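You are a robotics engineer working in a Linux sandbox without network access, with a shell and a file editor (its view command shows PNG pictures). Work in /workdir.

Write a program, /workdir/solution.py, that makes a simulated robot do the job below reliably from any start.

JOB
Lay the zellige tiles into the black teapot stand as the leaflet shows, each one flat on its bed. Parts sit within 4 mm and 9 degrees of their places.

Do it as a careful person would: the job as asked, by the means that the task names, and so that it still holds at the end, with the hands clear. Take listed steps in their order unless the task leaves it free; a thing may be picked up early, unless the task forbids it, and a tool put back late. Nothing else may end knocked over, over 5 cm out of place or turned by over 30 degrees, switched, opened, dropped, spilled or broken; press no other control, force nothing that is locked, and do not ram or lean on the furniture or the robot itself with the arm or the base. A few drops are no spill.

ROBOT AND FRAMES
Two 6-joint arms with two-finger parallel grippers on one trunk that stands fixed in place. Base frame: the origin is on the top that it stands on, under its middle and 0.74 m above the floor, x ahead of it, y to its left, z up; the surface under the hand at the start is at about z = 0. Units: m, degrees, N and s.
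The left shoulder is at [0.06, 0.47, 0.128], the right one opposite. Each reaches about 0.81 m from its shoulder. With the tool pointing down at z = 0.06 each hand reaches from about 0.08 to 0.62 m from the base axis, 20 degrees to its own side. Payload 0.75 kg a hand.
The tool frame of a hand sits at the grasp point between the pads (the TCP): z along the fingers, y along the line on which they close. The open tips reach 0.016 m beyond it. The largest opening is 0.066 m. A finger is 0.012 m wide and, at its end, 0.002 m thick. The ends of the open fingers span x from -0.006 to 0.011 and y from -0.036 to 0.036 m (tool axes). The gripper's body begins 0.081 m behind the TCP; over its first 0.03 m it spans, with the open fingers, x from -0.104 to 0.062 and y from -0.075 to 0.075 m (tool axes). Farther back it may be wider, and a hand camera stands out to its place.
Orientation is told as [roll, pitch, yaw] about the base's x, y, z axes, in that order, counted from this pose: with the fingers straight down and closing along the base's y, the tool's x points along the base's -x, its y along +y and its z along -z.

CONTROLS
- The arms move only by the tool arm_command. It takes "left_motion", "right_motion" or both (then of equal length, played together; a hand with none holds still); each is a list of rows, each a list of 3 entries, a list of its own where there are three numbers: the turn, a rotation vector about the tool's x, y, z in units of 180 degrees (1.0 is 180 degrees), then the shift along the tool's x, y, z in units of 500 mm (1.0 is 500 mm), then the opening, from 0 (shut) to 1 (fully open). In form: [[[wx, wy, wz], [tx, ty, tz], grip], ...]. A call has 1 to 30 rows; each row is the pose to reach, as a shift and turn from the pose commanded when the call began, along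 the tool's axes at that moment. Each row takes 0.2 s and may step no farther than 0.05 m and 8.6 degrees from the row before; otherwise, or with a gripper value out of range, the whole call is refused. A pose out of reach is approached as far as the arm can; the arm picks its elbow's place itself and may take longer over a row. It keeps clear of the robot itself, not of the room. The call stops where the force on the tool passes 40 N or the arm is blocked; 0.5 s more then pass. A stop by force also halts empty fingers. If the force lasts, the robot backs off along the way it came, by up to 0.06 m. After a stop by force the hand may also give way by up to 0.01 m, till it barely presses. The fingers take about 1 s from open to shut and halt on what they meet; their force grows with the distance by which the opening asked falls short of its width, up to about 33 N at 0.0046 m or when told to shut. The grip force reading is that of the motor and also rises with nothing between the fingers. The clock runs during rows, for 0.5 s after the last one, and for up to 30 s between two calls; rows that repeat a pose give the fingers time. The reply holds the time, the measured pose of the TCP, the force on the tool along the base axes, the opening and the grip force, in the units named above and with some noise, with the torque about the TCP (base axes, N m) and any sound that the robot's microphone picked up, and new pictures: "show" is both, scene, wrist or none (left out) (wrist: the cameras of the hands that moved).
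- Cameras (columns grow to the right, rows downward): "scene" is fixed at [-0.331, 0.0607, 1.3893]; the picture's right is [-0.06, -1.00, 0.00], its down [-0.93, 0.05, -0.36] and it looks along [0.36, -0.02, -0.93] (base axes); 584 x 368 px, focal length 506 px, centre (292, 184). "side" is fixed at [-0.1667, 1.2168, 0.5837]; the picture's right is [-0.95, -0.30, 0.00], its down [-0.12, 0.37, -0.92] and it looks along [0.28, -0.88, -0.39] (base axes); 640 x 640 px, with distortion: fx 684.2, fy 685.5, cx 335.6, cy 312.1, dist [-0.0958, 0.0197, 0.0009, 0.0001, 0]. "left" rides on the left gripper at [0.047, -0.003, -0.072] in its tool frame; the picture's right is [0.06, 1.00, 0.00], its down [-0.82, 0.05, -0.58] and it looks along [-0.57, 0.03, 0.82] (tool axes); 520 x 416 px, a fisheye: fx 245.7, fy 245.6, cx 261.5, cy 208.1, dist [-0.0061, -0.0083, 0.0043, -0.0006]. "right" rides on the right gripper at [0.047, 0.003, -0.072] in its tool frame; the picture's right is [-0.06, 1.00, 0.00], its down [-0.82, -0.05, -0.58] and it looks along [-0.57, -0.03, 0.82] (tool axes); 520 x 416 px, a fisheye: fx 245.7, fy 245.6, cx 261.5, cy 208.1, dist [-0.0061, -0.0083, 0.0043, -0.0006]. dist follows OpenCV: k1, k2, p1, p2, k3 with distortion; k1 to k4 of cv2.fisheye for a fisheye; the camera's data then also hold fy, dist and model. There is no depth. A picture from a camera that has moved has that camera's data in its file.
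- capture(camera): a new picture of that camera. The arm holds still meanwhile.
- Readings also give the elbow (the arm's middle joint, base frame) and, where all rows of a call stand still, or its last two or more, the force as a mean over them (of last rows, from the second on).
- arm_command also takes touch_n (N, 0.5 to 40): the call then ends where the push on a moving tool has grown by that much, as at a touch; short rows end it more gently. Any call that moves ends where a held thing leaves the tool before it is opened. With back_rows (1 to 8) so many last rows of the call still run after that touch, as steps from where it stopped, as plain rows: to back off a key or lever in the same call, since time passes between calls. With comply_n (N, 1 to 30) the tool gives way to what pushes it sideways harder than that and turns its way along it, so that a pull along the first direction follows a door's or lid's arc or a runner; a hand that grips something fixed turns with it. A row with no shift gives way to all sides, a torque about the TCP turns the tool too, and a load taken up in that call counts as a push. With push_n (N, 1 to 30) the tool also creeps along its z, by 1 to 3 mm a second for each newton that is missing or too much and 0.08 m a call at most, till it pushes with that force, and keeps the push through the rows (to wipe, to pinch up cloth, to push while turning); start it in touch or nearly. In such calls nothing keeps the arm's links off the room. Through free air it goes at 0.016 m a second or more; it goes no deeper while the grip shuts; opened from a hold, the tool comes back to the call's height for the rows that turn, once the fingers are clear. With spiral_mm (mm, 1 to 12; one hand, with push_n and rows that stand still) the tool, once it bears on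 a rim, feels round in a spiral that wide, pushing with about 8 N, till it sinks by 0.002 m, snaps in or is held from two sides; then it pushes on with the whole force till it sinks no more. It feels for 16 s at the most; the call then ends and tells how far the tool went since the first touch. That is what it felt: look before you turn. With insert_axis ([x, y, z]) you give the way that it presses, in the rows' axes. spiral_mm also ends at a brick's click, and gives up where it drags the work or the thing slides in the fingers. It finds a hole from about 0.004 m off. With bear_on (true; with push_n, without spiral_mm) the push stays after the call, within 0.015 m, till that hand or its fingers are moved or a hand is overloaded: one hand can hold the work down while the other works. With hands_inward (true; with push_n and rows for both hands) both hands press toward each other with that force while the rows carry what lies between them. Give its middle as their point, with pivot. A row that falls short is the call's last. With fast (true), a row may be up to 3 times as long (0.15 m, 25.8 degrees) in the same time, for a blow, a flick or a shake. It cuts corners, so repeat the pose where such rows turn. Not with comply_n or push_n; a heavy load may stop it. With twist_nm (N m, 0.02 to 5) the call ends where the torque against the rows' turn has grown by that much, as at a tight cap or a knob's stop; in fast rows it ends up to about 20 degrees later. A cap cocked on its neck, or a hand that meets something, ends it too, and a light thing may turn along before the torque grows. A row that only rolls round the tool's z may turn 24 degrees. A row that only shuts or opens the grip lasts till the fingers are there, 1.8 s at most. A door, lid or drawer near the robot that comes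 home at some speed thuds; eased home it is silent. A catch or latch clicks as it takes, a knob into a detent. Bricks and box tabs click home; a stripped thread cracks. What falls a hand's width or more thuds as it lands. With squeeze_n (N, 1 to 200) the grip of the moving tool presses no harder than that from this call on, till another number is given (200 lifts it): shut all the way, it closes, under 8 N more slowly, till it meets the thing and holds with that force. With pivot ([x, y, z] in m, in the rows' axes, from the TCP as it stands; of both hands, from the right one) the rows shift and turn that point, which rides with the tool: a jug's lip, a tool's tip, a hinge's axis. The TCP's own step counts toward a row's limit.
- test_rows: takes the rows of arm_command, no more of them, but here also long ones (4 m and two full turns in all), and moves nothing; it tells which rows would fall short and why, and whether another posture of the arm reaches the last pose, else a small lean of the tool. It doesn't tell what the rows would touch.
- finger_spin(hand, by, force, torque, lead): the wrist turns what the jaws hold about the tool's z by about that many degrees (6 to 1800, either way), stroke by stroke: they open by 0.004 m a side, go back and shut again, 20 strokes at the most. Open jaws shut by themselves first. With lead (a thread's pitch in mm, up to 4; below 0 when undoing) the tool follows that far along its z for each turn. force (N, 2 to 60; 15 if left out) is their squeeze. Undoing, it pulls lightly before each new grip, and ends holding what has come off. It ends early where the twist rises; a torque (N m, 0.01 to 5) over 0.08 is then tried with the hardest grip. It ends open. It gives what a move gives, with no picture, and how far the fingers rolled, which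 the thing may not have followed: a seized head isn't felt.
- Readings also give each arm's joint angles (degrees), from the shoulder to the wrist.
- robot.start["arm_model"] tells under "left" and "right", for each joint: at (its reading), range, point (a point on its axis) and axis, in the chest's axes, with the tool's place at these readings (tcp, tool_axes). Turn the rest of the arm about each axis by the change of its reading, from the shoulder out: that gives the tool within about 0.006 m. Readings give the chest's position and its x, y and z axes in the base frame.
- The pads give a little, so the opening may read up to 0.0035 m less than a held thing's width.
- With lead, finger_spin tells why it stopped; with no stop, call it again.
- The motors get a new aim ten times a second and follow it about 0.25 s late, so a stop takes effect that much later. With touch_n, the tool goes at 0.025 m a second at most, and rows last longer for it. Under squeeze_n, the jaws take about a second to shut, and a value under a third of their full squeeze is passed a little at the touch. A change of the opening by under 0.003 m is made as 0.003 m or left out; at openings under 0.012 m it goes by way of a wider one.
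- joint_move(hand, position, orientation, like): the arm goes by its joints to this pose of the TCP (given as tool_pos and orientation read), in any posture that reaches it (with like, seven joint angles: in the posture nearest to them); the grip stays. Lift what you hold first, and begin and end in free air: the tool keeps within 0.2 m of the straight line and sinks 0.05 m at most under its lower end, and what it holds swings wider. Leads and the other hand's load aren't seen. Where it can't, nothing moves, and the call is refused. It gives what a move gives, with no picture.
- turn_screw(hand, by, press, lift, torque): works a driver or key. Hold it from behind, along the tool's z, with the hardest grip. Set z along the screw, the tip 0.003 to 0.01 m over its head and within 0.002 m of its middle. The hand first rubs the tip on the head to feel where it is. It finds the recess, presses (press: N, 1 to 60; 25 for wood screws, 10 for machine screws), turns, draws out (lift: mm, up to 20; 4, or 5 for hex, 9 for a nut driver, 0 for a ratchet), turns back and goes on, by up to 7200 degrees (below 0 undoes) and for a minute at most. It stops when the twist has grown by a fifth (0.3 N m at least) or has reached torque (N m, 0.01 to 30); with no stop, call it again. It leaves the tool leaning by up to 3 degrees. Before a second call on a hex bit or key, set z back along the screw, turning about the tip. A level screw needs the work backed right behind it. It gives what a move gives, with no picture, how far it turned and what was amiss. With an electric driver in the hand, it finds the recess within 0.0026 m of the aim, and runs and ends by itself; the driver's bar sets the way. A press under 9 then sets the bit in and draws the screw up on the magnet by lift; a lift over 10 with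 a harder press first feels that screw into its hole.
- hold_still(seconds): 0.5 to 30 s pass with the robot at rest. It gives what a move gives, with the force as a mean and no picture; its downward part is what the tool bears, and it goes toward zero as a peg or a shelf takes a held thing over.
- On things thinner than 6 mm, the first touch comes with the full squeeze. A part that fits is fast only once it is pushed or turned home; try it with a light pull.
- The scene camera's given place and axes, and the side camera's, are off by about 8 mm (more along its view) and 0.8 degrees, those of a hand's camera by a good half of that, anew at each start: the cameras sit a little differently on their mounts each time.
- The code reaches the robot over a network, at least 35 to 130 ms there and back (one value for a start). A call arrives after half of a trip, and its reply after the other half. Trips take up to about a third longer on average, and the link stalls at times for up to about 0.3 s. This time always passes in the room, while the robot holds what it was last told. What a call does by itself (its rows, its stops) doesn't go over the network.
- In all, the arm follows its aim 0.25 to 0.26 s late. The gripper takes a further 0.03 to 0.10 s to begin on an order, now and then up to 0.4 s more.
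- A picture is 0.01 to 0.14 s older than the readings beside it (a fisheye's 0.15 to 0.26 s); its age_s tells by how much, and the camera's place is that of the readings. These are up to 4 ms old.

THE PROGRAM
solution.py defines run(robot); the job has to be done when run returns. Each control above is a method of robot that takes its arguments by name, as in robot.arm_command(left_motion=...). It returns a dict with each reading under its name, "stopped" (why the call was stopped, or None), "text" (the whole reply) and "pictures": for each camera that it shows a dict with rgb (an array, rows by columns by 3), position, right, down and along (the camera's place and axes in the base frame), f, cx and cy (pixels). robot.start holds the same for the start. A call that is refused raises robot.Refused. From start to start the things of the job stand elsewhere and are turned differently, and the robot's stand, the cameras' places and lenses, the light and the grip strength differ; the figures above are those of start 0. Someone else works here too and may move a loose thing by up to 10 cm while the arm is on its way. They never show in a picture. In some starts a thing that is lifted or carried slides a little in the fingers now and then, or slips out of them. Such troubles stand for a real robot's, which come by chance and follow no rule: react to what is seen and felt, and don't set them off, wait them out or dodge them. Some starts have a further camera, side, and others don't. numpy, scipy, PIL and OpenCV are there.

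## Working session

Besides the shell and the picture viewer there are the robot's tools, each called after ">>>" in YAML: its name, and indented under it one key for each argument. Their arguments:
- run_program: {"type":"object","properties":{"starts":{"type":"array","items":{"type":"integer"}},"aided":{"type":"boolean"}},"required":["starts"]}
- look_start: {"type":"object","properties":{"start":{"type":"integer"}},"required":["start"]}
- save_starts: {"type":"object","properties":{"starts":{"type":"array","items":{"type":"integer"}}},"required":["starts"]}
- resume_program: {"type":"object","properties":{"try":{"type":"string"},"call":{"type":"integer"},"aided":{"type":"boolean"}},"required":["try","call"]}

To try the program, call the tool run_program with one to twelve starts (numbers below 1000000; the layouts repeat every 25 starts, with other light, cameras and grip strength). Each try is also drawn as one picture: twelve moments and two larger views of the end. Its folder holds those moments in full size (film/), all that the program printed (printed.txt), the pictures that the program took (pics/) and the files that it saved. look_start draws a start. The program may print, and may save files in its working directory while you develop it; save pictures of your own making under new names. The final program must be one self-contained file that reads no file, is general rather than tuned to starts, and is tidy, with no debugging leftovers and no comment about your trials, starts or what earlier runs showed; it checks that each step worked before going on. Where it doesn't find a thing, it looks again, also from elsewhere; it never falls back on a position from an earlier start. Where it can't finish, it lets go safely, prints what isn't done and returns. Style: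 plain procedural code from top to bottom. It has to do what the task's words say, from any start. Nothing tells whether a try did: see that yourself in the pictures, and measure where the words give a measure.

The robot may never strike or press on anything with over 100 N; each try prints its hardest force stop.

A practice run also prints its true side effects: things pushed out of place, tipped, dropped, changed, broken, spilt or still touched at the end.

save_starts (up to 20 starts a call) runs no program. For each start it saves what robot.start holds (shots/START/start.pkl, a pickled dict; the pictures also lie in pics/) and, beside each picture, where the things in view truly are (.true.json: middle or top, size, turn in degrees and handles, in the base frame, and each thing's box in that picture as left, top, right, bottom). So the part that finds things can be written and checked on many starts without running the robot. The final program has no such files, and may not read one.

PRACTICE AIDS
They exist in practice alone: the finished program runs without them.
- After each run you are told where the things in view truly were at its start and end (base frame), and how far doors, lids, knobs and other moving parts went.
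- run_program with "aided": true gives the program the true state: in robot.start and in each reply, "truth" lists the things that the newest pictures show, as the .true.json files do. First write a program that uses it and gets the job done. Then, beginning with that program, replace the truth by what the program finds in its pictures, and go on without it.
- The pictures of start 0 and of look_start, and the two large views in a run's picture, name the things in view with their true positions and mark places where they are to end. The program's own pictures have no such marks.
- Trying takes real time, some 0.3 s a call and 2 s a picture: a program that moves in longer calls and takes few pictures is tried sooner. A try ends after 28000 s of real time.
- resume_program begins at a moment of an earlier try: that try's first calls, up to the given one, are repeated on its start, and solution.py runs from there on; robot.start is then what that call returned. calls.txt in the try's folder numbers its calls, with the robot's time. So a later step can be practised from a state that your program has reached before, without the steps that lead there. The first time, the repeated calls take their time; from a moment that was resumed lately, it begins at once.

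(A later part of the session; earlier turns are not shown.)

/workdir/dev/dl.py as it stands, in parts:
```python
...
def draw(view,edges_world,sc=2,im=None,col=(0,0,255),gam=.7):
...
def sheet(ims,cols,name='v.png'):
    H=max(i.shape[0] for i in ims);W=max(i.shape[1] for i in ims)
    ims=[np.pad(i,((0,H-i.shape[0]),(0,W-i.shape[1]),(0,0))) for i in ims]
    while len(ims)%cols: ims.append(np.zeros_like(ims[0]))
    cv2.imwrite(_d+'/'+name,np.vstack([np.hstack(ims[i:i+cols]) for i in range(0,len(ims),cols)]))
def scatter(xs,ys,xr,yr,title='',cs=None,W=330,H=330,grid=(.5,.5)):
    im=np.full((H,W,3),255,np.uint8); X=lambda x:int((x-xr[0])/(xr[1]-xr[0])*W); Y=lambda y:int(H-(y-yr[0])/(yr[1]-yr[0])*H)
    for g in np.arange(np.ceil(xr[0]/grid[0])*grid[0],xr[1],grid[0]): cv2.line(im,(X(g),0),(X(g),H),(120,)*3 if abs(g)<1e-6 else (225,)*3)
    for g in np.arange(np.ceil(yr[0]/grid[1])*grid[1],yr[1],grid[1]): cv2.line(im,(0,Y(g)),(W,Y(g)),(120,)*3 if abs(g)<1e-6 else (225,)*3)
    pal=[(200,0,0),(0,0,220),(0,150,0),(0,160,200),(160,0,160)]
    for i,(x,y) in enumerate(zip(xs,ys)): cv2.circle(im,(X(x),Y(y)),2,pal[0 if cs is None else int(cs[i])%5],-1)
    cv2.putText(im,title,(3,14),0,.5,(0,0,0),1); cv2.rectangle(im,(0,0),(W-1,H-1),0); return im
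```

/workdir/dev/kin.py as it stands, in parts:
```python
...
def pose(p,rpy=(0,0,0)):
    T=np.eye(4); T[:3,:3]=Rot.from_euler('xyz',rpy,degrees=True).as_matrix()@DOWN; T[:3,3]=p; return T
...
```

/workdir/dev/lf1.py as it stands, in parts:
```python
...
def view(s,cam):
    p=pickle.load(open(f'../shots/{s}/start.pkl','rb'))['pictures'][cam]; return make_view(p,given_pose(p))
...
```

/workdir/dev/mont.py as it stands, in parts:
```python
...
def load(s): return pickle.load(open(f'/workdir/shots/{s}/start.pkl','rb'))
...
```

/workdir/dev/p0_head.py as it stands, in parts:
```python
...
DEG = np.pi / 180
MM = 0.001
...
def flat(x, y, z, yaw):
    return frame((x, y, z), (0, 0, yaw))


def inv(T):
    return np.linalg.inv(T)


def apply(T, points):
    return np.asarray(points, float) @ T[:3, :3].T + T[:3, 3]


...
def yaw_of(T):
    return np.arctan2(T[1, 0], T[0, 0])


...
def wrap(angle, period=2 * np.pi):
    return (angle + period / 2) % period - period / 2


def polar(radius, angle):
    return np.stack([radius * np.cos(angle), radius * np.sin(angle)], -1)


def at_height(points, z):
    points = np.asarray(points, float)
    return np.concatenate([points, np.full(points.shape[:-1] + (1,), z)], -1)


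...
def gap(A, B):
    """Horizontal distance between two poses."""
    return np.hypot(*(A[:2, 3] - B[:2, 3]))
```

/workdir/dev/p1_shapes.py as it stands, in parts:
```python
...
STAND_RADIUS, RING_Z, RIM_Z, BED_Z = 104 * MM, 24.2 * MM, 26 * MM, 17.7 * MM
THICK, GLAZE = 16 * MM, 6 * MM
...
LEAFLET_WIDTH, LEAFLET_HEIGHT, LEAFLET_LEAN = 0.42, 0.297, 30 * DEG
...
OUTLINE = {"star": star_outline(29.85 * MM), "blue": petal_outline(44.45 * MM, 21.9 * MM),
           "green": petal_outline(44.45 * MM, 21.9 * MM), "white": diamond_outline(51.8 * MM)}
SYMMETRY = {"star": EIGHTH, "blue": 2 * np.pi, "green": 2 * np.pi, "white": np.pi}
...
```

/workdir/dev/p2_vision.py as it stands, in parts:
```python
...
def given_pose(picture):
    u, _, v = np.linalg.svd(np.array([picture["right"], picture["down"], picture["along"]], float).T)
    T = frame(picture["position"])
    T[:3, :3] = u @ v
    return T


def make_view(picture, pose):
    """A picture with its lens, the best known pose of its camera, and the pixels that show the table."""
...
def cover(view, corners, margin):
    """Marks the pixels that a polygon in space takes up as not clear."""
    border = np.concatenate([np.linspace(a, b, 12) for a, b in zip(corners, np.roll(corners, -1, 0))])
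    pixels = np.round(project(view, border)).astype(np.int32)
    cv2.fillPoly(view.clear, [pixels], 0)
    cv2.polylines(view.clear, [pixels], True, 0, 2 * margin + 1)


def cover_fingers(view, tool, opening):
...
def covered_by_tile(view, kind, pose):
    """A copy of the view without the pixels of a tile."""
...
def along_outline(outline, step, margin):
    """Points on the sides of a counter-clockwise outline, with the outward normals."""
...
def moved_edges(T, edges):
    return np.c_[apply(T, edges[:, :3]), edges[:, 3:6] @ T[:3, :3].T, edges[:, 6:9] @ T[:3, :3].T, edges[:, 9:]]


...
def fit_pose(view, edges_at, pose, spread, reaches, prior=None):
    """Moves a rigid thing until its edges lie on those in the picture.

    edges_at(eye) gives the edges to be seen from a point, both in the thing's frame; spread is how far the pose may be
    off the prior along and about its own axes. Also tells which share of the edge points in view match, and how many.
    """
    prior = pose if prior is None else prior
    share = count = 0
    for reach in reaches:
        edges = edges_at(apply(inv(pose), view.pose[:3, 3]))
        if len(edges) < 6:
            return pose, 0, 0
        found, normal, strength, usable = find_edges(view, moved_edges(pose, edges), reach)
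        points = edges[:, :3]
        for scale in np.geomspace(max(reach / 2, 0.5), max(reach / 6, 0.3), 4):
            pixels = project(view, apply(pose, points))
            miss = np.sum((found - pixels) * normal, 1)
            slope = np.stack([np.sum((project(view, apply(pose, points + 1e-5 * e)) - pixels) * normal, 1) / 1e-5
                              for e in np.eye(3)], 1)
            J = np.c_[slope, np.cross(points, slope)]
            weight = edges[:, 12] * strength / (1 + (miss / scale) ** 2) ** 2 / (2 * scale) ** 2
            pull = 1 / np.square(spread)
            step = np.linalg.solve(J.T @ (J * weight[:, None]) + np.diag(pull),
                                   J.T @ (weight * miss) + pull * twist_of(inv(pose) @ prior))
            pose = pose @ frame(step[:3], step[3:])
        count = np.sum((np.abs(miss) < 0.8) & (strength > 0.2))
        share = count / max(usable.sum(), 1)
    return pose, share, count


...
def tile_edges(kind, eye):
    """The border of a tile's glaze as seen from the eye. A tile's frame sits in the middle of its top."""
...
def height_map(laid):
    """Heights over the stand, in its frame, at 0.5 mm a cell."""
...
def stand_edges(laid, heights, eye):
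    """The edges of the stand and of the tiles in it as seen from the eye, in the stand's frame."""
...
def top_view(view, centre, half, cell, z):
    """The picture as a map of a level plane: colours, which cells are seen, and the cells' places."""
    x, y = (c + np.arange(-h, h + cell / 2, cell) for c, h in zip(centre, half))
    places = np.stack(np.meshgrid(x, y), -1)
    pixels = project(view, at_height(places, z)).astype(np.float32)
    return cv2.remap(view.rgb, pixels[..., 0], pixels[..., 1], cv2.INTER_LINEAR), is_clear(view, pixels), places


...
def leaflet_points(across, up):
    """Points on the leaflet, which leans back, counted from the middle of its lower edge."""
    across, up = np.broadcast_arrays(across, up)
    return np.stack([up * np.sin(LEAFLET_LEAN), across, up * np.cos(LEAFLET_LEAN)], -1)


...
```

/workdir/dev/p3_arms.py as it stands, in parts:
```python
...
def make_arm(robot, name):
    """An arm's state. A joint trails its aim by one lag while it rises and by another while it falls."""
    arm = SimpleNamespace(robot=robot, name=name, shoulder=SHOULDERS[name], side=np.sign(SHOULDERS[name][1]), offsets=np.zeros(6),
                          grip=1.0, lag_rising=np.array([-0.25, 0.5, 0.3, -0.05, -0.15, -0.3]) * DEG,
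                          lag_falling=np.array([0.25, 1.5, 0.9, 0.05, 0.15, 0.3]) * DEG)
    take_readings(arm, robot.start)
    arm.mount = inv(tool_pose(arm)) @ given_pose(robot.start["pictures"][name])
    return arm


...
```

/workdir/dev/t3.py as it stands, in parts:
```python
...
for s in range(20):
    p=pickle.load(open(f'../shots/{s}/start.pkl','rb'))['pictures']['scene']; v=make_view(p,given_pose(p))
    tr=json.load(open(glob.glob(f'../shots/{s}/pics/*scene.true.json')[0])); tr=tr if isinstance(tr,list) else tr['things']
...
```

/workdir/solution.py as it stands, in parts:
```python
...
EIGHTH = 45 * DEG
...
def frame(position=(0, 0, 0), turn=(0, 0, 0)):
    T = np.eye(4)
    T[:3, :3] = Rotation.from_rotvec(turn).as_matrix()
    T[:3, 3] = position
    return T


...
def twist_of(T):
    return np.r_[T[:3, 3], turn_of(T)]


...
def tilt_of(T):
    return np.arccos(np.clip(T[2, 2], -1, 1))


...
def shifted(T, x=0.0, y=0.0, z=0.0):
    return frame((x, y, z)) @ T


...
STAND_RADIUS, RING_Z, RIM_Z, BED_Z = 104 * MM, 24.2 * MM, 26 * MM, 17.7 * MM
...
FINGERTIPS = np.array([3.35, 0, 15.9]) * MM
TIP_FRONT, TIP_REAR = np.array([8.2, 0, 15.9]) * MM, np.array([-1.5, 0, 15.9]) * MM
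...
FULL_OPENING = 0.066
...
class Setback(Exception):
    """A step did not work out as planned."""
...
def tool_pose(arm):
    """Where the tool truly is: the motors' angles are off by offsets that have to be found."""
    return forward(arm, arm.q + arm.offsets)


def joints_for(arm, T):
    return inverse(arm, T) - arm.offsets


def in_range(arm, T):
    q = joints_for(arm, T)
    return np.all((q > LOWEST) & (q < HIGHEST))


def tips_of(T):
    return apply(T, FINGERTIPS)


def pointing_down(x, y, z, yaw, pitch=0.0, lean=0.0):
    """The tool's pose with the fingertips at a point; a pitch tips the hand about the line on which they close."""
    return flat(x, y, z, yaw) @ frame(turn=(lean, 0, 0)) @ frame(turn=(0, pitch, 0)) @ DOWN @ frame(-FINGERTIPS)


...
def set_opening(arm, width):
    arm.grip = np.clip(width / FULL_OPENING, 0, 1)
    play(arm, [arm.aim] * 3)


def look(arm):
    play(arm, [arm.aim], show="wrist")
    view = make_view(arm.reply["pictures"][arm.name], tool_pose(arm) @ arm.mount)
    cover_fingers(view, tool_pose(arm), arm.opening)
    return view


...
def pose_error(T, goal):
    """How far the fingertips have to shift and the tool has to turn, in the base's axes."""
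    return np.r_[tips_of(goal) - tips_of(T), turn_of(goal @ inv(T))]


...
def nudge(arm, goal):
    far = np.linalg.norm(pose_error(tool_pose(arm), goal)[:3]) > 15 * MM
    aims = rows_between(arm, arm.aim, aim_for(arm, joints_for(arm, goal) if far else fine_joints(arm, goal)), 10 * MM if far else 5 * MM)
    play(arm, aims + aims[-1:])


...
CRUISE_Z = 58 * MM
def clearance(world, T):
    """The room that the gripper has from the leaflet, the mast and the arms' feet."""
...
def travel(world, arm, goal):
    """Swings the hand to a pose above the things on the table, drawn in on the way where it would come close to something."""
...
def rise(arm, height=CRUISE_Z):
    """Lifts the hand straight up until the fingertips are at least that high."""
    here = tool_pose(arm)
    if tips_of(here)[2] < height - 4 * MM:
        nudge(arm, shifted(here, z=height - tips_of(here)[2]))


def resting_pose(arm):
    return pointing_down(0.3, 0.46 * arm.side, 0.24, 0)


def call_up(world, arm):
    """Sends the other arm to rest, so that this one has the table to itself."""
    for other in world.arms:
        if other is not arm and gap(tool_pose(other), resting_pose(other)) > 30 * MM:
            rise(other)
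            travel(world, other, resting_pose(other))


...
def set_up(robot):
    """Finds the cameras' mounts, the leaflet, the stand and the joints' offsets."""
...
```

View /workdir/dev/v.png

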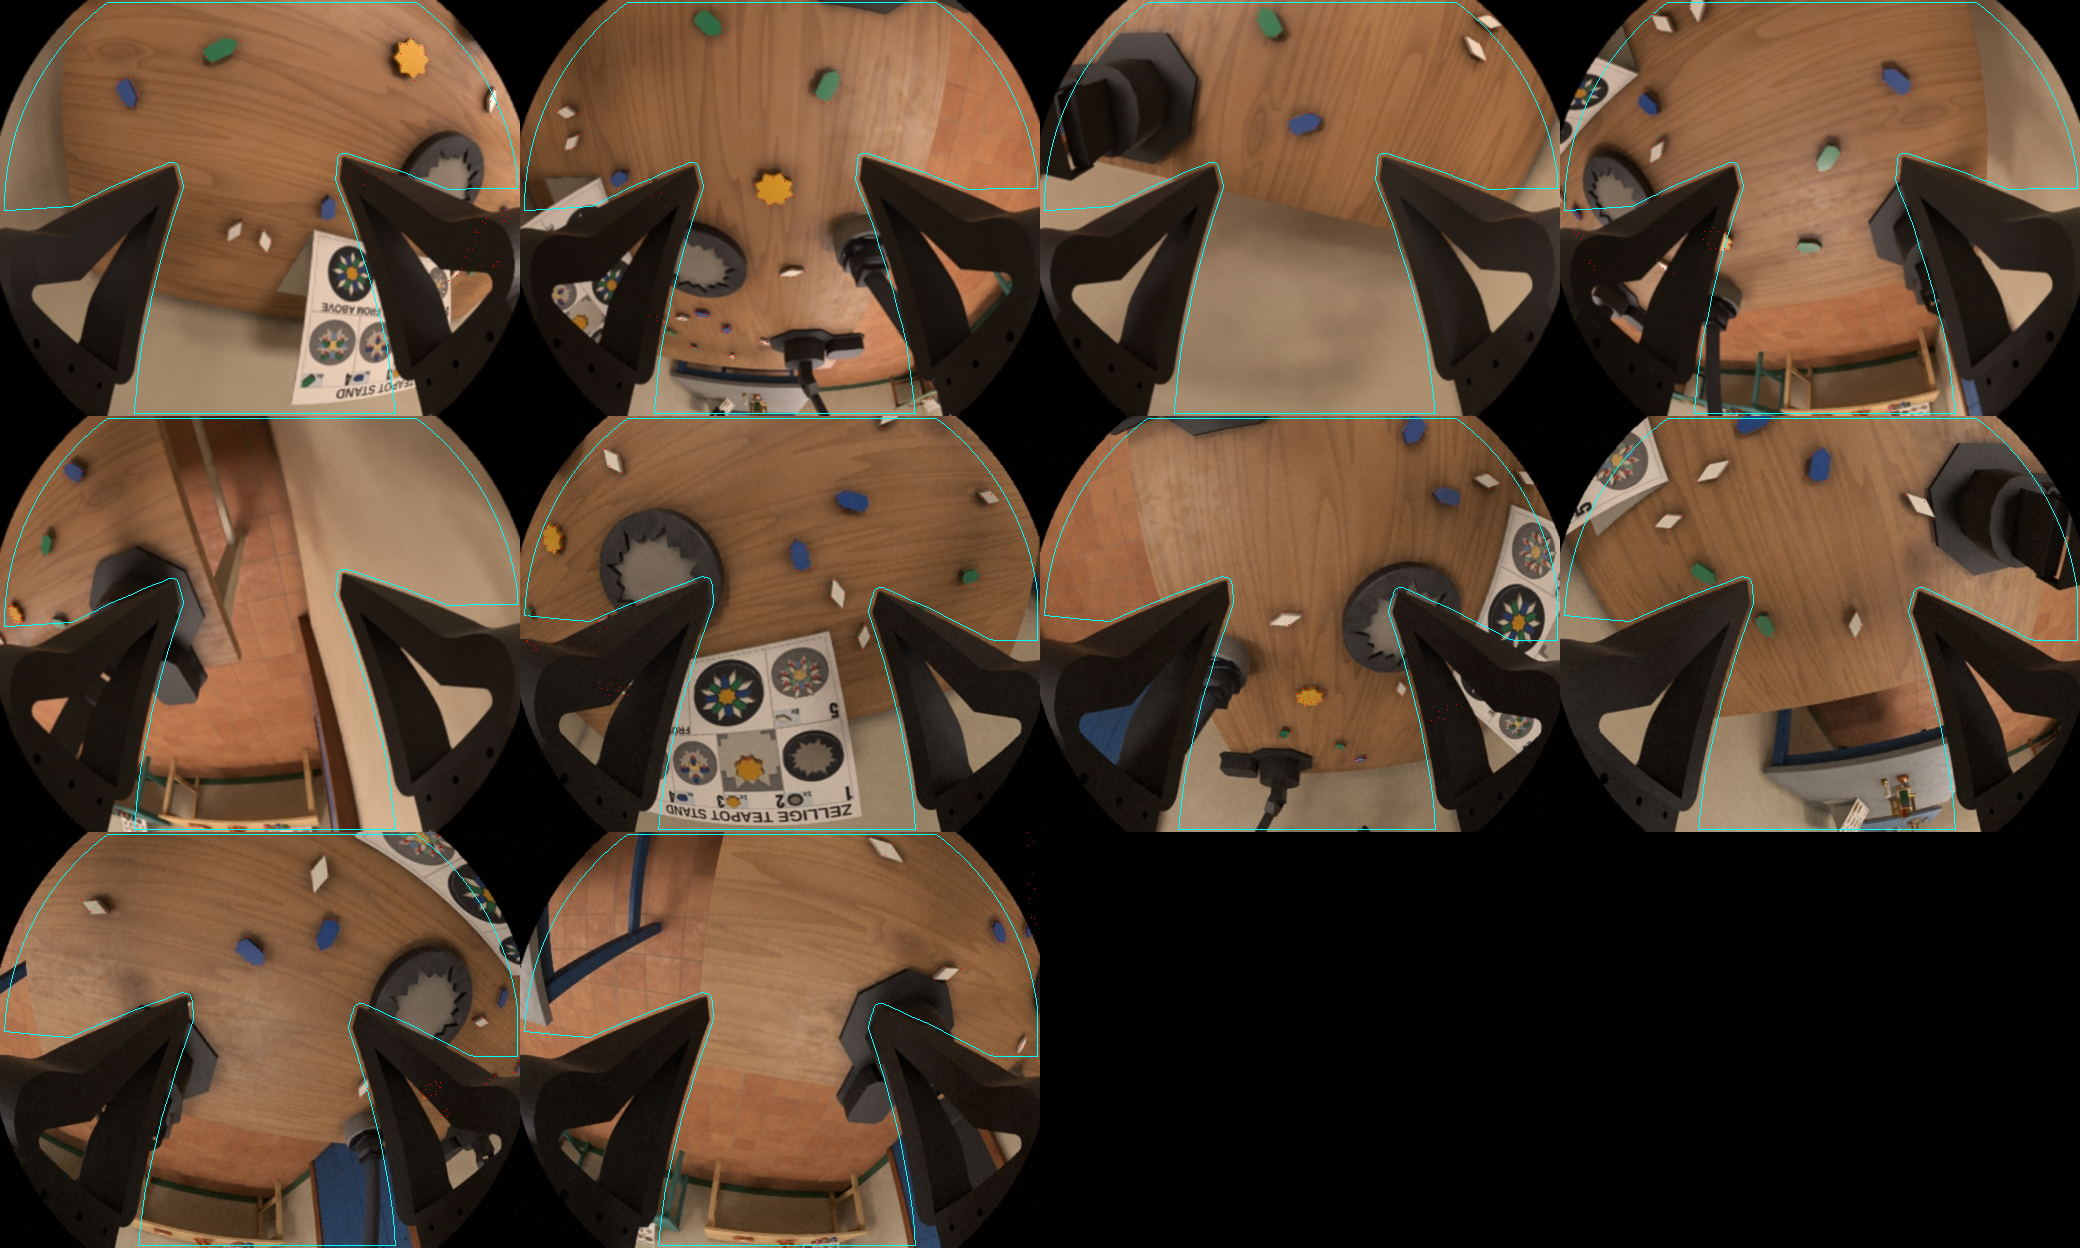

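```bash
cd /workdir/dev; cat > t5.py <<'E'
from dl import *
R=[];N=[]
for s in range(20):
    P=pickle.load(open(f'../shots/{s}/start.pkl','rb'))['pictures']
    for cam in ('left','right'):
        tr=json.load(open(glob.glob(f'../shots/{s}/pics/*{cam}.true.json')[0])); tr=tr if isinstance(tr,list) else tr['things']
        v=make_view(P[cam],given_pose(P[cam])); arm_T=v.pose@inv(np.array(kin.MOUNT[cam])) if hasattr(kin,'MOUNT') else None
        for t in tr:
            b=t.get('box')
            if b is None: continue
            x,y=int((b[0]+b[2])/2),int((b[1]+b[3])/2); w=max(b[2]-b[0],b[3]-b[1])
            if not(10<x<510 and 10<y<400) or np.hypot(x-260,y-208)>245: continue
            if y>150 and not 190<x<330: continue
            ang=np.arange(24)*15*DEG; ring=np.clip(np.round(polar(w*.85+2,ang)+(x,y)),0,(519,415)).astype(int)
            wood=np.median(v.rgb[ring[:,1],ring[:,0]],0); c=v.rgb[y,x]
            if 'stand' in t['name']:
                R.append(np.r_[3,c,wood,s]); continue
            if w<14: continue
            R.append(np.r_[['star','peta','diam'].index(t['name'][:4]),c,wood,s])
        R.append(np.r_[4,v.rgb[230,100],np.median(v.rgb[20:140,120:400].reshape(-1,3),0),s])
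R=np.array(R); print(len(R)); c=np.log(R[:,1:4]+8); w=np.log(R[:,4:7]+8); L=c-w
print('wood',np.percentile(R[:,4:7],[2,50,98],axis=0),np.percentile(w[:,2]-w[:,0],[2,50,98]),np.percentile(w[:,1]-w[:,0],[2,50,98]))
k=dict(W=480,H=480,grid=(.25,.25))
sheet([scatter(c[:,2]-c[:,0],c[:,1]-c[:,0],(-2,1.5),(-.7,1.1),'abs G-R vs B-R',R[:,0],**k),scatter(L[:,2]-L[:,0],L[:,1]-L[:,0],(-1.2,2.3),(-.3,1.5),'rel G-R vs B-R',R[:,0],**k),
 scatter(L[:,2]-L[:,0],L[:,1],(-1.2,2.3),(-1.5,1.2),'rel G vs B-R',R[:,0],**k),scatter(L[:,2]-L[:,1],L[:,1]-L[:,0],(-1.2,1.5),(-.3,1.5),'rel G-R vs B-G',R[:,0],**k)],4)
E
python3 t5.py
```

```text
259
wood [[ 92.61  66.47  41.31]
 [141.19 100.62  64.89]
 [184.77 133.1   92.01]] [-0.86 -0.72 -0.49] [-0.38 -0.32 -0.2 ]
```

View /workdir/dev/v.png

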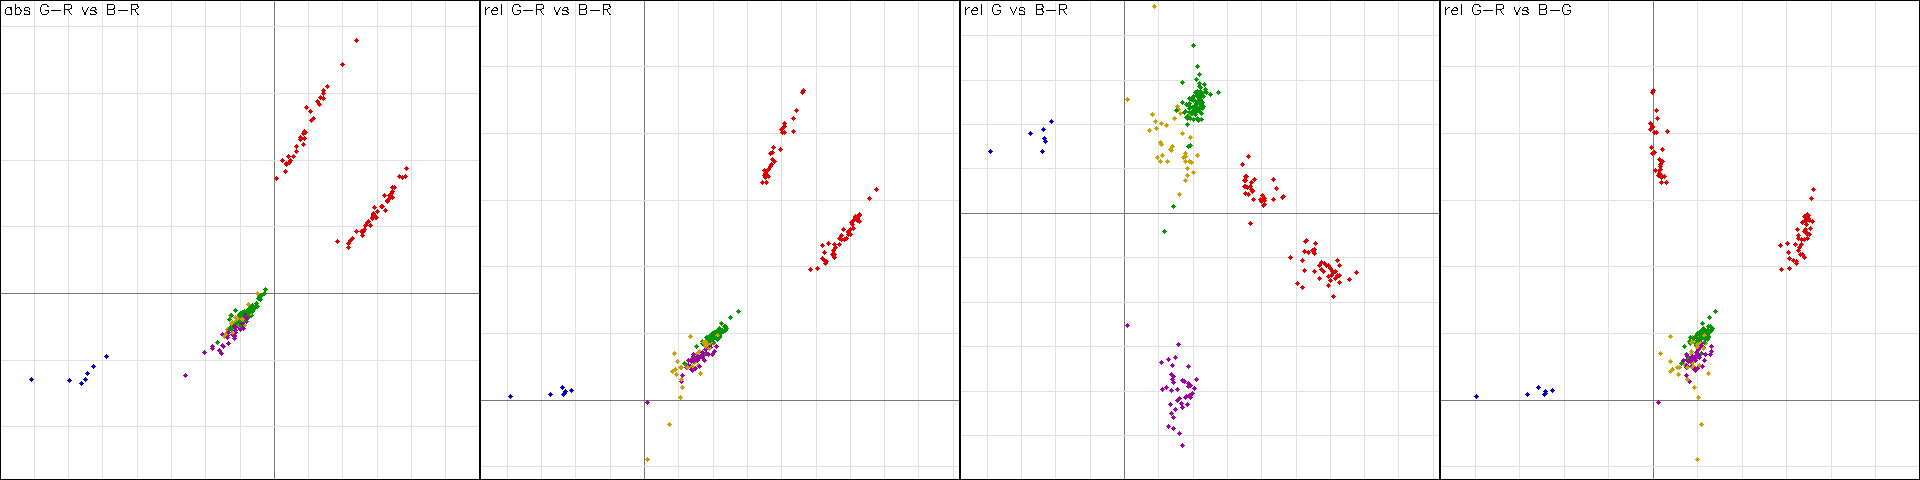

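```bash
cd /workdir/dev; cat > p6_tiles.py <<'E'

# ---------------------------------------------------------------- finding the loose tiles

CELL = 1.5 * MM
# Where the fingertips go for a survey (x, y on the arm's own side) and the way the camera faces; the later rounds are for what is missing.
SURVEYS = [[(0.28, 0.1, -90), (0.28, 0.31, -90), (0.28, 0.52, -90)],
           [(0.4, 0.25, 0), (0.14, 0.2, -160), (0.42, 0.5, 20), (0.22, 0.56, 150), (0.25, 0.0, -60)]]


def glazes(rgb, seen):
    """Which cells of a map have the colour of each kind of tile, and which that of the wood."""
    r, g, b = np.moveaxis(np.log(rgb + 8), -1, 0)
    greenness, blueness = g - (r + b) / 2, b - r
    usual = np.median(rgb[seen & (blueness <= np.percentile(blueness[seen], 60))], 0)
    filled = np.where((seen & (rgb[..., 0] > 0.45 * usual[0]))[..., None], rgb, usual).astype(np.uint8)
    local = np.log(cv2.resize(cv2.medianBlur(filled[::4, ::4].copy(), 15), rgb.shape[1::-1]) + 8.0)
    paler = blueness - (local[..., 2] - local[..., 0])
    masks = {"star": (greenness > 0.16) & (paler < -0.1) & (r > local[..., 0]),
             "blue": (b - g > 0.1) & (b > local[..., 2] - 0.3),
             "green": (greenness > 0.13) & (paler > 0.3) & (g > local[..., 1] - 0.6)}
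    masks["white"] = (b > local[..., 2] + 0.42) & (paler > 0.12) & ~masks["blue"] & ~masks["green"]
    return {kind: mask & seen for kind, mask in masks.items()}, (np.abs(paler) < 0.22) & (np.abs(greenness) < 0.13) & seen


def stencil(kind, yaw, side_shift):
    """Plus where a map shows a tile's glaze, top and side, and minus in a band around that."""
    inside = np.zeros((57, 57), np.uint8)
    outline = apply(flat(0, 0, 0, yaw), at_height(OUTLINE[kind], 0))[:, :2]
    for share in (-0.5, 0, 0.5):
        cv2.fillPoly(inside, [np.round(((outline + share * side_shift) / CELL + 28) * 8).astype(np.int32)], 1, shift=3)
    band = cv2.dilate(inside, cv2.getStructuringElement(cv2.MORPH_ELLIPSE, (7, 7))) - inside
    return ((inside - 1.0 * band) / inside.sum()).astype(np.float32)


def fit_lying(view, kind, pose, slack, height_slack=1.5 * MM):
    """Fits a tile that lies flat, from a pose that may be off by the slack."""
    reach = max(slack * view.focal[0] / np.linalg.norm(pose[:3, 3] - view.pose[:3, 3]), 2.5)
    spread = [2 * slack, 2 * slack, height_slack, 0.5 * DEG, 0.5 * DEG, 10 * DEG]
    return fit_pose(view, lambda eye: tile_edges(kind, eye), pose, spread, np.geomspace(reach, 1.5, 4))


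def spot_tiles(view, z, centre, half, allowed):
    """The tiles that lie with their tops at a height, in a window and there only where allowed(places) says so."""
    rgb, seen, places = top_view(view, centre, (half, half), CELL, z)
    masks, wood = glazes(rgb, seen)
    eye, tiles, open_ground = view.pose[:3, 3], [], allowed(places)
    for kind, mask in masks.items():
        area = cv2.contourArea((OUTLINE[kind] / CELL).astype(np.float32))
        votes = np.pad(np.float32(2.0 * mask - seen), 60)
        _, _, boxes, middles = cv2.connectedComponentsWithStats(np.uint8(mask & open_ground))
        for (left, top, width, height, size), middle in zip(boxes[1:], middles[1:]):
            if not 0.5 * area < size < 4 * area:
                continue
            side_shift = (eye[:2] - places[int(middle[1]), int(middle[0])]) * GLAZE / (eye[2] - z)
            window = votes[top + 32:top + height + 88, left + 32:left + width + 88].copy()
            yaws = np.arange(0, SYMMETRY[kind], 7.5 * DEG)
            stencils = [stencil(kind, yaw, side_shift) for yaw in yaws]
            for _ in range(int(size / area / 1.8) + 1):
                scores = np.array([cv2.matchTemplate(window, s, cv2.TM_CCORR) for s in stencils])
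                turn, row, col = np.unravel_index(np.argmax(scores), scores.shape)
                window[row:row + 57, col:col + 57][stencils[turn] > 0] = -1
                if scores.max() < 0.75:
                    break
                place = places[top + row, left + col] - side_shift / 2
                flips = (0, np.pi) if SYMMETRY[kind] > np.pi else (0,)
                pose, share, count = max((fit_lying(view, kind, flat(*place, z, yaws[turn] + flip), 3 * MM) for flip in flips),
                                         key=lambda fit: fit[2])
                around = np.abs(np.linalg.norm(places[::3, ::3] - place, axis=-1) - 40 * MM) < 5 * MM
                if share > 0.55 and count > 30:
                    tiles.append(SimpleNamespace(kind=kind, pose=pose, seen_from=np.linalg.norm(pose[:3, 3] - eye),
                                                 on_wood=wood[::3, ::3][around].sum() > 0.4 * seen[::3, ::3][around].sum(),
                                                 dbg=(scores.max(), share, count)))
    return tiles


def cover_leaflet(world, view):
    half = LEAFLET_WIDTH / 2 + 10 * MM
    cover(view, apply(world.leaflet, leaflet_points([half, half, -half, -half], [0, LEAFLET_HEIGHT, LEAFLET_HEIGHT, 0])), 1)


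def note_tiles(world, view):
    """Brings the list of loose tiles up to date with a picture."""
    def on_table(places):
        near = np.linalg.norm(places - eye[:2], axis=-1) < 1.15 * eye[2]
        beside_stand = np.linalg.norm(places - world.stand[:2, 3], axis=-1) > STAND_RADIUS
        return near & beside_stand & (np.abs(places[..., 0] - 0.27) < 0.45) & (np.abs(places[..., 1]) < 0.78)

    eye = view.pose[:3, 3]
    cover_leaflet(world, view)
    found = [tile for tile in spot_tiles(view, THICK, eye[:2], 1.2 * eye[2], on_table) if tile.on_wood]
    for tile in found:
        same = [old for old in world.loose if gap(old.pose, tile.pose) < (25 if old.kind == tile.kind else 12) * MM]
        if all(tile.seen_from < 1.3 * old.seen_from for old in same):
            world.loose = [old for old in world.loose if not any(old is other for other in same)] + [tile]
    return found
E
cat > t6.py <<'E'
from dl import *
KN={'star':'star','peta':'petal','diam':'white'}
ims=[]
for f in sorted(glob.glob('../runs/*/survey.pkl'))[-int(sys.argv[1]):]:
    D=pickle.load(open(f,'rb')); world=SimpleNamespace(stand=D['stand'],leaflet=D['leaflet'],loose=[])
    T=[t for t in D['truth'] if 'tile' in t['name']]
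    def err(t):
        b=min(T,key=lambda u:np.linalg.norm(np.array(u['centre'][:2])-t.pose[:2,3])); d=(t.pose[:2,3]-b['centre'][:2])*1000
        return np.r_[d,(t.pose[2,3]-THICK)*1000,wrap(yaw_of(t.pose)-b['yaw']*DEG,SYMMETRY[t.kind])/DEG] if np.hypot(*d)<20 else None
    t0=time.time();E=[]
    for r in D['R']:
        v=make_view(r['pic'],r['tool']@r['mount']); cover_fingers(v,r['tool'],r['opening'])
        F=note_tiles(world,v)
        for t in F:
            e=err(t)
            if e is not None: E.append(np.r_[e,t.dbg])
            if e is None or abs(e[3])>8: print('   ',t.kind,t.pose[:2,3]*1000,round(t.seen_from,2),e,np.array(t.dbg))
        ims.append(draw(v,np.concatenate([np.zeros((0,3))]+[apply(t.pose,at_height(along_outline(OUTLINE[t.kind]*1.5,.003,0)[0],0)) for t in F]),sc=1,gam=1)[:320])
    E=np.array(E); print(f,{k:sum(t.kind==k for t in world.loose) for k in OUTLINE},len(E),'rms',np.sqrt((E[:,:4]**2).mean(0)),'min',E[:,4:].min(0),'med',np.median(E[:,4:],0),round(time.time()-t0,1))
sheet(ims[:16],4)
E
python3 t6.py 2
```

```text
    blue [ 423.34 -122.09] 0.4 None [ 1.29  0.79 42.  ]
    blue [ 425.26 -120.76] 0.45 None [ 1.3   0.89 75.  ]
    blue [ 420.23 -121.01] 0.4 None [ 1.23  0.82 50.  ]
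    green [ 243.51 -343.37] 0.34 [   4.51   -4.37    0.12 -179.73] [ 0.95  0.74 37.  ]
    green [ 241.64 -342.08] 0.48 [  2.64  -3.08  -0.   179.84] [ 1.2   0.82 50.  ]
    green [437.84 560.4 ] 0.46 [  -5.16   -3.6    -0.24 -177.94] [ 1.34  0.89 54.  ]
    green [492.55 449.58] 0.37 None [ 1.44  0.99 72.  ]
    green [439.7  560.45] 0.39 [  -3.3    -3.55   -0.16 -177.87] [ 1.44  0.77 47.  ]
    blue [292.07 369.87] 0.47 [   1.07    3.87    0.07 -179.74] [ 1.31  1.   61.  ]
../runs/013_start12/survey.pkl {'star': 1, 'blue': 4, 'green': 4, 'white': 8} 43 rms [ 2.5   2.17  0.21 61.05] min [ 0.86  0.64 37.  ] med [ 1.38  1.   53.  ] 2.5
    blue [ 335.98 -332.82] 0.33 None [ 1.42  1.   42.  ]
    blue [288.54 -78.44] 0.39 [   1.54    3.56    0.13 -179.93] [ 1.35  0.77 41.  ]
    green [175.73 -46.32] 0.41 [   0.73    1.68    0.08 -179.36] [ 1.27  0.82 62.  ]
    blue [ 337.54 -331.55] 0.37 None [ 1.34  1.   42.  ]
    green [177.05 -44.64] 0.4 [   2.05    3.36   -0.13 -177.97] [ 1.43  0.83 63.  ]
    blue [ 334.59 -332.48] 0.32 None [ 1.51  1.   68.  ]
    blue [ 335.47 -331.37] 0.32 None [ 1.48  1.   61.  ]
    blue [288.35 -75.77] 0.44 [   1.35    6.23    0.02 -179.25] [ 1.16  0.79 42.  ]
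    green [425.67 363.53] 0.37 None [ 1.03  0.89 41.  ]
    green [425.26 364.15] 0.42 None [ 0.95  0.96 48.  ]
    green [425.19 363.31] 0.34 None [ 1.47  1.   50.  ]
    green [426.37 362.49] 0.31 None [ 1.45  1.   50.  ]
../runs/013_start5/survey.pkl {'star': 0, 'blue': 4, 'green': 4, 'white': 7} 33 rms [ 3.7   2.56  0.14 62.38] min [ 0.8   0.61 39.  ] med [ 1.34  1.   55.  ] 2.3
```

```bash
cd /workdir/dev; python3 - <<'E'
s=open('p2_vision.py').read()
s=s.replace("""        count = np.sum((np.abs(miss) < 0.8) & (strength > 0.2))
""","""        count = np.sum((strength > 0.2) / (1 + (miss / 0.75) ** 4))
""")
open('p2_vision.py','w').write(s)
E
cat > p7_plan.py <<'E'

# ---------------------------------------------------------------- choosing tile, arm, grip and slot

# Slots by kind, in the stand's frame: distance from the middle and direction.
SLOTS = {"star": [(0.0, 0.0)],
         "blue": [(47.3 * MM, (0.5 + k) * EIGHTH) for k in (0, 2, 4, 6)],
         "green": [(47.3 * MM, (0.5 + k) * EIGHTH) for k in (1, 3, 5, 7)],
         "white": [(58.5 * MM, k * EIGHTH) for k in range(8)]}
# The fingers take the star by two notches and the others by two parallel sides. A diamond is taken high up, because its
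# neighbours leave no room for a finger.
GRIP_YAWS = {"star": (np.arange(8) + 0.5) * EIGHTH, "blue": (0, np.pi), "green": (0, np.pi), "white": np.array([1, -1, 7, -7]) * EIGHTH / 2}
GRIP_WIDTH = {"star": 49.7 * MM, "blue": 21.9 * MM, "green": 21.9 * MM, "white": 19.8 * MM}
GRIP_DEPTH = {"star": 10 * MM, "blue": 9 * MM, "green": 9 * MM, "white": 6 * MM}
HOVER = 42 * MM


def slot_pose(slot, outward=0.0, bottom=BED_Z):
    return flat(*polar(slot[0] + outward, slot[1]), bottom + THICK, slot[1])


def grip_pose(kind, yaw, pitch=0.0, lean=0.0):
    """The tool's pose in the frame of the tile that it takes."""
    along = -2 * MM if kind in ("blue", "green") else 0
    return pointing_down(along, 0, 3 * MM * abs(np.sin(pitch)) - GRIP_DEPTH[kind], yaw, pitch, lean)


def strain(world, arm, T):
    """How awkward it is for the arm to work at a pose and just above it; infinite where it cannot."""
    above = shifted(T, z=HOVER if tips_of(T)[2] < THICK else 30 * MM)
    if not (in_range(arm, above) and in_range(arm, T)):
        return np.inf
    room, q = min(clearance(world, T), clearance(world, above)), joints_for(arm, above)
    if room < 2 * MM:
        return np.inf
    return 6 * max(0, 1 - room / (35 * MM)) ** 2 + max(0, 1.5 - q[2] / (25 * DEG)) + 0.4 * (q[5] / np.pi) ** 2


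def crowding(world, tile, T):
    """How much the other tiles are in the way of the open fingers."""
    reach = GRIP_WIDTH[tile.kind] / 2 + 11 * MM
    fingers = apply(T, [FINGERTIPS + (x, y, 0) for x in (-5 * MM, 5 * MM) for y in (-reach, reach)])
    room = min([-cv2.pointPolygonTest(np.float32(OUTLINE[other.kind]), tuple(point[:2]), True)
                for other in world.loose if other is not tile and gap(other.pose, T) < 0.1
                for point in apply(inv(other.pose), fingers)], default=1)
    return 5 * np.clip(1 - room / (6 * MM), 0, 2)


def best_slot(world, arm, kind, grip):
    """The free slot that the arm serves best with this grip: strain, slot, and the tile's turn in it."""
    return min(((strain(world, arm, world.stand @ slot_pose(slot) @ flat(0, 0, 0, turn) @ grip), slot, turn)
                for slot in SLOTS[kind] if slot not in world.laid for turn in np.arange(0, 2 * np.pi - 0.01, SYMMETRY[kind])))


def best_stopover(world, arm, kind, grip):
    """A free place on the table from which one of the arms can take the tile on to a slot."""
    onward = [(other, grip_pose(kind, yaw)) for other in world.arms for yaw in GRIP_YAWS[kind][:4]]
    onward = [(other, next_grip, best_slot(world, other, kind, next_grip)[0]) for other, next_grip in onward]
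    options = []
    for x, y in itertools.product(np.arange(0.08, 0.46, 0.03), np.arange(-0.33, 0.34, 0.03)):
        place = flat(x, y, THICK, 0)
        room = min([gap(place, world.stand) - 0.085] + [gap(place, tile.pose) for tile in world.loose])
        if room > 62 * MM and np.linalg.norm((x, y) - arm.shoulder[:2]) < 0.6:
            for pose in (flat(x, y, THICK, yaw) for yaw in np.arange(6) * 60 * DEG):
                cost = strain(world, arm, pose @ grip) + 20 * max(0, 0.085 - room)
                if cost < min(options, default=(np.inf,))[0]:
                    cost += min(last + strain(world, other, pose @ next_grip) for other, next_grip, last in onward if last < np.inf)
                    options.append((cost, x, y, yaw_of(pose)))
    cost, x, y, yaw = min(options, default=(np.inf, 0, 0, 0))
    return flat(x, y, THICK, yaw) if cost < np.inf else None


def plan(world, kind):
    """The easiest next tile of a kind, with the arm and the grip to take it by."""
    jobs, tiles = [], [tile for tile in world.loose if tile.kind == kind]
    tilts = [(pitch * DEG, lean * DEG) for pitch in (0, -10, 10, -22, 22) for lean in (0, -11, 11)]
    for arm, yaw, (pitch, lean) in itertools.product(world.arms, GRIP_YAWS[kind], tilts):
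        grip, onward = grip_pose(kind, yaw, pitch, lean), None
        for tile in tiles:
            cost = strain(world, arm, tile.pose @ grip)
            if cost < np.inf:
                if onward is None:
                    onward = min(best_slot(world, arm, kind, grip_pose(kind, yaw, pitch))[0] + 8 * abs(pitch), 7)
                cost += onward + crowding(world, tile, tile.pose @ grip) + 6 * abs(pitch) + 25 * abs(lean) + gap(tool_pose(arm), tile.pose)
                jobs.append(SimpleNamespace(cost=cost, arm=arm, tile=tile, grip=grip, level_grip=grip_pose(kind, yaw, pitch), direct=onward < 7))
    return min(jobs, key=lambda job: job.cost, default=None)
E
cat > p8_work.py <<'E'

# ---------------------------------------------------------------- taking and laying a tile

def survey(world, wanted, rounds):
    """Looks over the table until so many loose tiles of each kind are known."""
    for stops in rounds:
        for arm in sorted(world.arms, key=lambda arm: -gap(tool_pose(arm), resting_pose(arm))):
            for x, y, yaw in stops:
                goal = pointing_down(x, y * arm.side, 0.28, yaw * DEG * arm.side)
                missing = any(sum(tile.kind == kind for tile in world.loose) < count for kind, count in wanted.items())
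                if missing and in_range(arm, goal) and clearance(world, goal) > 20 * MM:
                    call_up(world, arm)
                    rise(arm)
                    travel(world, arm, goal)
                    note_tiles(world, look(arm))


def forget(world, tile):
    world.loose = [other for other in world.loose if other is not tile]


def take(world, job):
    """Takes a tile from the table and lifts it; gives its pose in the hand, or None if it does not lie as expected."""
    arm, kind = job.arm, job.tile.kind
    call_up(world, arm)
    rise(arm)
    arm.grip = min((GRIP_WIDTH[kind] + 15 * MM) / FULL_OPENING, 1)
    travel(world, arm, shifted(job.tile.pose @ job.grip, z=HOVER))
    forget(world, job.tile)
    found = [tile for tile in note_tiles(world, look(arm)) if tile.kind == kind and gap(tile.pose, job.tile.pose) < 15 * MM]
    if not found:
        return None
    tile = found[0]
    turn = wrap(yaw_of(tile.pose) - yaw_of(job.tile.pose), SYMMETRY[kind])
    if abs(turn) > 12 * DEG:
        return None
    pose = flat(*tile.pose[:3, 3], yaw_of(job.tile.pose) + turn)
    settle(arm, shifted(pose @ job.grip, z=GRIP_DEPTH[kind] + 8 * MM), 2.5 * MM, 3 * MM)
    pose, share, _ = fit_lying(look(arm), kind, pose, 2.5 * MM, 0.7 * MM)
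    if share < 0.5:
        return None
    goal = flat(*pose[:3, 3], yaw_of(pose)) @ job.grip
    settle(arm, shifted(goal, z=GRIP_DEPTH[kind] + 4 * MM), 2.5 * MM, 4.5 * MM)
    settle(arm, goal, 1.8 * MM, 0.7 * MM)
    slip = apply(inv(goal), tips_of(tool_pose(arm))) - FINGERTIPS
    set_opening(arm, 0)
    forget(world, tile)
    if not is_holding(arm, kind):
        raise Setback(f"the fingers did not close on the {kind} tile")
    nudge(arm, shifted(tool_pose(arm), z=CRUISE_Z - tips_of(goal)[2]))
    return frame((-slip[0], 0, -slip[2])) @ inv(job.level_grip)


def is_holding(arm, kind):
    return -5 * MM < arm.opening - GRIP_WIDTH[kind] < 2.5 * MM


def see_held(view, arm, kind, held):
    """The tile's pose in the hand, which may have changed since the last look."""
    if not is_holding(arm, kind):
        raise Setback(f"the {kind} tile left the fingers")
    tool = tool_pose(arm)
    spread = [2 * MM, 2 * MM, 0.7 * MM, 1 * DEG, 1.5 * DEG, 2 * DEG]
    pose, share, _ = fit_pose(view, lambda eye: tile_edges(kind, eye), tool @ held, spread, (7, 4, 2.5, 1.5))
    if share < 0.5:
        raise Setback(f"the {kind} tile sits badly in the fingers")
    return inv(tool) @ pose


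def fit_stand(world, view, expected, slack):
    laid = list(world.laid.values())
    heights = height_map(laid)
    spread = [2 * slack, 2 * slack, 1.5 * MM, 0.7 * DEG, 0.7 * DEG, 2 * DEG]
    return fit_pose(view, lambda eye: stand_edges(laid, heights, eye), expected, spread, np.geomspace(slack / (0.5 * MM), 1.5, 5))


def let_go(arm, kind, margin):
    set_opening(arm, GRIP_WIDTH[kind] + 2 * margin)
    nudge(arm, shifted(tool_pose(arm), z=12 * MM))
    rise(arm)


def put_down(world, arm, kind, held, place):
    """Sets the tile down on the table."""
    travel(world, arm, shifted(place @ inv(held), z=CRUISE_Z - 8 * MM))
    view = look(arm)
    held = see_held(view, arm, kind, held)
    settle(arm, shifted(place @ inv(held), z=8 * MM), 5 * MM, 3 * MM)
    settle(arm, shifted(place @ inv(held), z=0.3 * MM), 5 * MM, 1 * MM)
    world.loose.append(SimpleNamespace(kind=kind, pose=place, seen_from=1))
    let_go(arm, kind, 6 * MM)


def lay(world, arm, kind, held, slot, turn):
    """Lowers the tile over the rim, slides it in between its neighbours, and lets it down on the bed."""
    def goal(outward, bottom):
        return seen_at @ slot_pose(slot, outward, bottom) @ flat(0, 0, 0, turn) @ inv(held)

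    outward = {"star": 0, "white": 8 * MM}.get(kind, 5 * MM)
    seen_at = world.stand
    travel(world, arm, goal(outward, 48 * MM))
    for stage, slack in (("down", 6 * MM), ("in", 2.5 * MM), ("home", 2 * MM)):
        view = look(arm)
        held = see_held(view, arm, kind, held)
        seen_at, share, count = fit_stand(world, covered_by_tile(view, kind, tool_pose(arm) @ held), seen_at, slack)
        if share < 0.55 or count < 60:
            raise Setback("the stand is not where it was")
        if stage == "down":
            settle(arm, goal(outward, 39 * MM), 2 * MM, 2.5 * MM)
            settle(arm, goal(outward, 29.7 * MM), 2 * MM, 1.5 * MM)
        elif stage == "in":
            settle(arm, goal(0, 29.3 * MM), 1.2 * MM, 1.5 * MM)
        else:
            settle(arm, goal(0, 28.7 * MM), 0.7 * MM, 1.5 * MM)
    bottom = BED_Z + 0.7 * MM
    if kind == "white":
        bottom += THICK + 0.5 * MM - min(apply(inv(seen_at) @ goal(0, BED_Z), [TIP_FRONT, TIP_REAR])[:, 2]) + BED_Z
    else:
        nudge(arm, goal(0, 24 * MM))
    settle(arm, goal(0, bottom), 1.5 * MM, 0.9 * MM)
    let_go(arm, kind, 6 * MM if kind == "star" else 3 * MM)
    world.laid[slot] = (kind, slot_pose(slot))
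    view = look(arm)
E
cat > p9_run.py <<'E'


def run(robot):
    world = set_up(robot)
    survey(world, {kind: len(slots) for kind, slots in SLOTS.items()}, SURVEYS)
    for kind, slots in SLOTS.items():
        for _ in range(4 * len(slots) + 4):
            if all(slot in world.laid for slot in slots):
                break
            job = plan(world, kind)
            if job is None:
                survey(world, {kind: 1}, SURVEYS)
                continue
            held = take(world, job)
            if held is None:
                continue
            if job.direct:
                lay(world, job.arm, kind, held, *best_slot(world, job.arm, kind, job.level_grip)[1:])
            else:
                put_down(world, job.arm, kind, held, best_stopover(world, job.arm, kind, job.level_grip))
E
cat > hook.py <<'E'

# ======== dev hooks
import pickle,time,traceback,io
np.set_printoptions(precision=1,suppress=True,linewidth=200)
G=SimpleNamespace(log=[],pics=[],world=None,n=0,calls=0)
def LOG(*a): G.log.append(' '.join(str(x) for x in a))
def tw(T): return twist_of(T)*[1000,1000,1000,1/DEG,1/DEG,1/DEG]
def _wrap(name,post=None,pre=None):
    f=globals()[name]
    def g(*a,**k):
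        if pre: pre(*a,**k)
        o=f(*a,**k)
        if post: post(o,*a,**k)
        return o
    globals()[name]=g
def _look(v,arm):
    p=dict(arm.reply['pictures'][arm.name]); p['rgb']=cv2.imencode('.png',np.asarray(p['rgb'],np.uint8))[1]
    w=G.world; v.idx=len(G.pics)
    G.pics.append(dict(pic=p,tool=tool_pose(arm),mount=arm.mount,opening=arm.opening,arm=arm.name,truth=arm.reply.get('truth'),time=arm.reply['time'],fits=[],call=G.calls,
        laid=dict(w.laid) if w else {},stand=w.stand if w else None,leaflet=w.leaflet if w else None))
    LOG(f'  pic {v.idx} call {G.calls} t={arm.reply["time"]:.0f} {arm.name} tips',tips_of(tool_pose(arm))*1000,'open',round(arm.opening*1000,1))
_wrap('look',_look)
def _send(o,arm,*a,**k):
    G.calls+=1
    if arm.reply['stopped']: LOG('  STOP call',G.calls,arm.reply['stopped'],'|',arm.reply['text'][:300].replace('\n',' / '))
    for l in arm.reply['text'].split('\n'):
        if 'sound' in l or 'heard' in l or 'thud' in l: LOG('  SOUND call',G.calls,l)
_wrap('send',_send)
def _jump(o,*a): G.calls+=1
_wrap('jump',_jump)
def _su(w,r): G.world=w; LOG('setup',[a.offsets/DEG for a in w.arms],tw(w.stand),tw(w.leaflet))
_wrap('set_up',_su)
_fp=fit_pose
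def fit_pose(view,edges_at,pose,*a,**k):
    o=_fp(view,edges_at,pose,*a,**k)
    if G.world is not None and hasattr(view,'idx'):
        G.last=(o[1],o[2]); G.pics[view.idx]['fits'].append((o,moved_edges(o[0],edges_at(apply(inv(o[0]),view.pose[:3,3])))[:,:3].astype(np.float32)))
    return o
_wrap('survey',lambda o,w,*a:LOG('survey',{k:sum(t.kind==k for t in w.loose) for k in OUTLINE}))
_wrap('plan',lambda j,w,k:LOG('PLAN',k,None if j is None else (j.arm.name,round(j.cost,1),j.tile.pose[:3,3]*1000,round(yaw_of(j.tile.pose)/DEG),'tilt',round(180-tilt_of(j.grip)/DEG),'direct',j.direct,'room',round(clearance(w,j.tile.pose@j.grip)*1000))))
_wrap('take',lambda o,w,j:LOG(' take',None if o is None else tw(o@j.level_grip),round(j.arm.opening*1000,1)))
_wrap('see_held',lambda o,v,arm,kind,held:LOG('   held d',tw(inv(held)@o),np.array(G.last)*[100,1],'tile',(tool_pose(arm)@o)[:3,3]*1000,'tilt',round(tilt_of(tool_pose(arm)@o)/DEG,1)))
_wrap('fit_stand',lambda o,w,v,e,s:LOG('   stand d',tw(inv(e)@o[0]),round(o[1],2),round(o[2])))
_st=settle
def settle(arm,goal,across,up):
    c=G.calls; o=_st(arm,goal,across,up); LOG('    settle z',round(tips_of(goal)[2]*1000,1),o,G.calls-c,pose_error(tool_pose(arm),goal)*[1000,1000,1000,1/DEG,1/DEG,1/DEG],'F',arm.reply[arm.name+'_force']); return o
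def truth_errors(tr):
    st=[t for t in tr if 'stand' in t['name']]
    if not st: return
    S=flat(*st[0]['centre'][:2],0,st[0]['yaw']*DEG); out=[]
    for t in tr:
        if 'tile' not in t['name']: continue
        P=inv(S)@flat(*t['centre'],t['yaw']*DEG)
        if np.hypot(*P[:2,3])>0.12: continue
        k={'star':'star','peta':'blue','diam':'white'}[t['name'][:4]]
        sl=min(SLOTS[k]+(SLOTS['green'] if k=='blue' else []),key=lambda s:gap(slot_pose(s),P)); E=inv(slot_pose(sl))@P
        out.append(f"{t['name'][0]}({E[0,3]*1000:.1f},{E[1,3]*1000:.1f},{wrap(yaw_of(E),SYMMETRY[k])/DEG:.0f}d,z{t['centre'][2]*1000:.0f},t{t['tilt']})")
    return ' '.join(out)
def _lay(o,w,arm,kind,held,slot,turn):
    tr=arm.reply.get('truth'); LOG(' laid',kind,round(slot[1]/DEG,1),truth_errors(tr) if tr else '')
_wrap('lay',_lay)
_run=run
def run(robot):
    t0=time.process_time()
    try: _run(robot)
    except BaseException: LOG(traceback.format_exc()); print(traceback.format_exc()[-600:])
    finally:
        open('log.txt','w').write('\n'.join(G.log)+'\n'); pickle.dump(G.pics,open('pics.pkl','wb'))
        print('laid',len(G.world.laid) if G.world else None,'pics',len(G.pics),'cpu',round(time.process_time()-t0))
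E
cat > mk.sh <<'E'
cd /workdir/dev; cat p[0-9]_*.py $1 > ../solution.py
E
sh mk.sh hook.py; python3 -c "import ast;ast.parse(open('../solution.py').read())"
```

```text
(no output)
```

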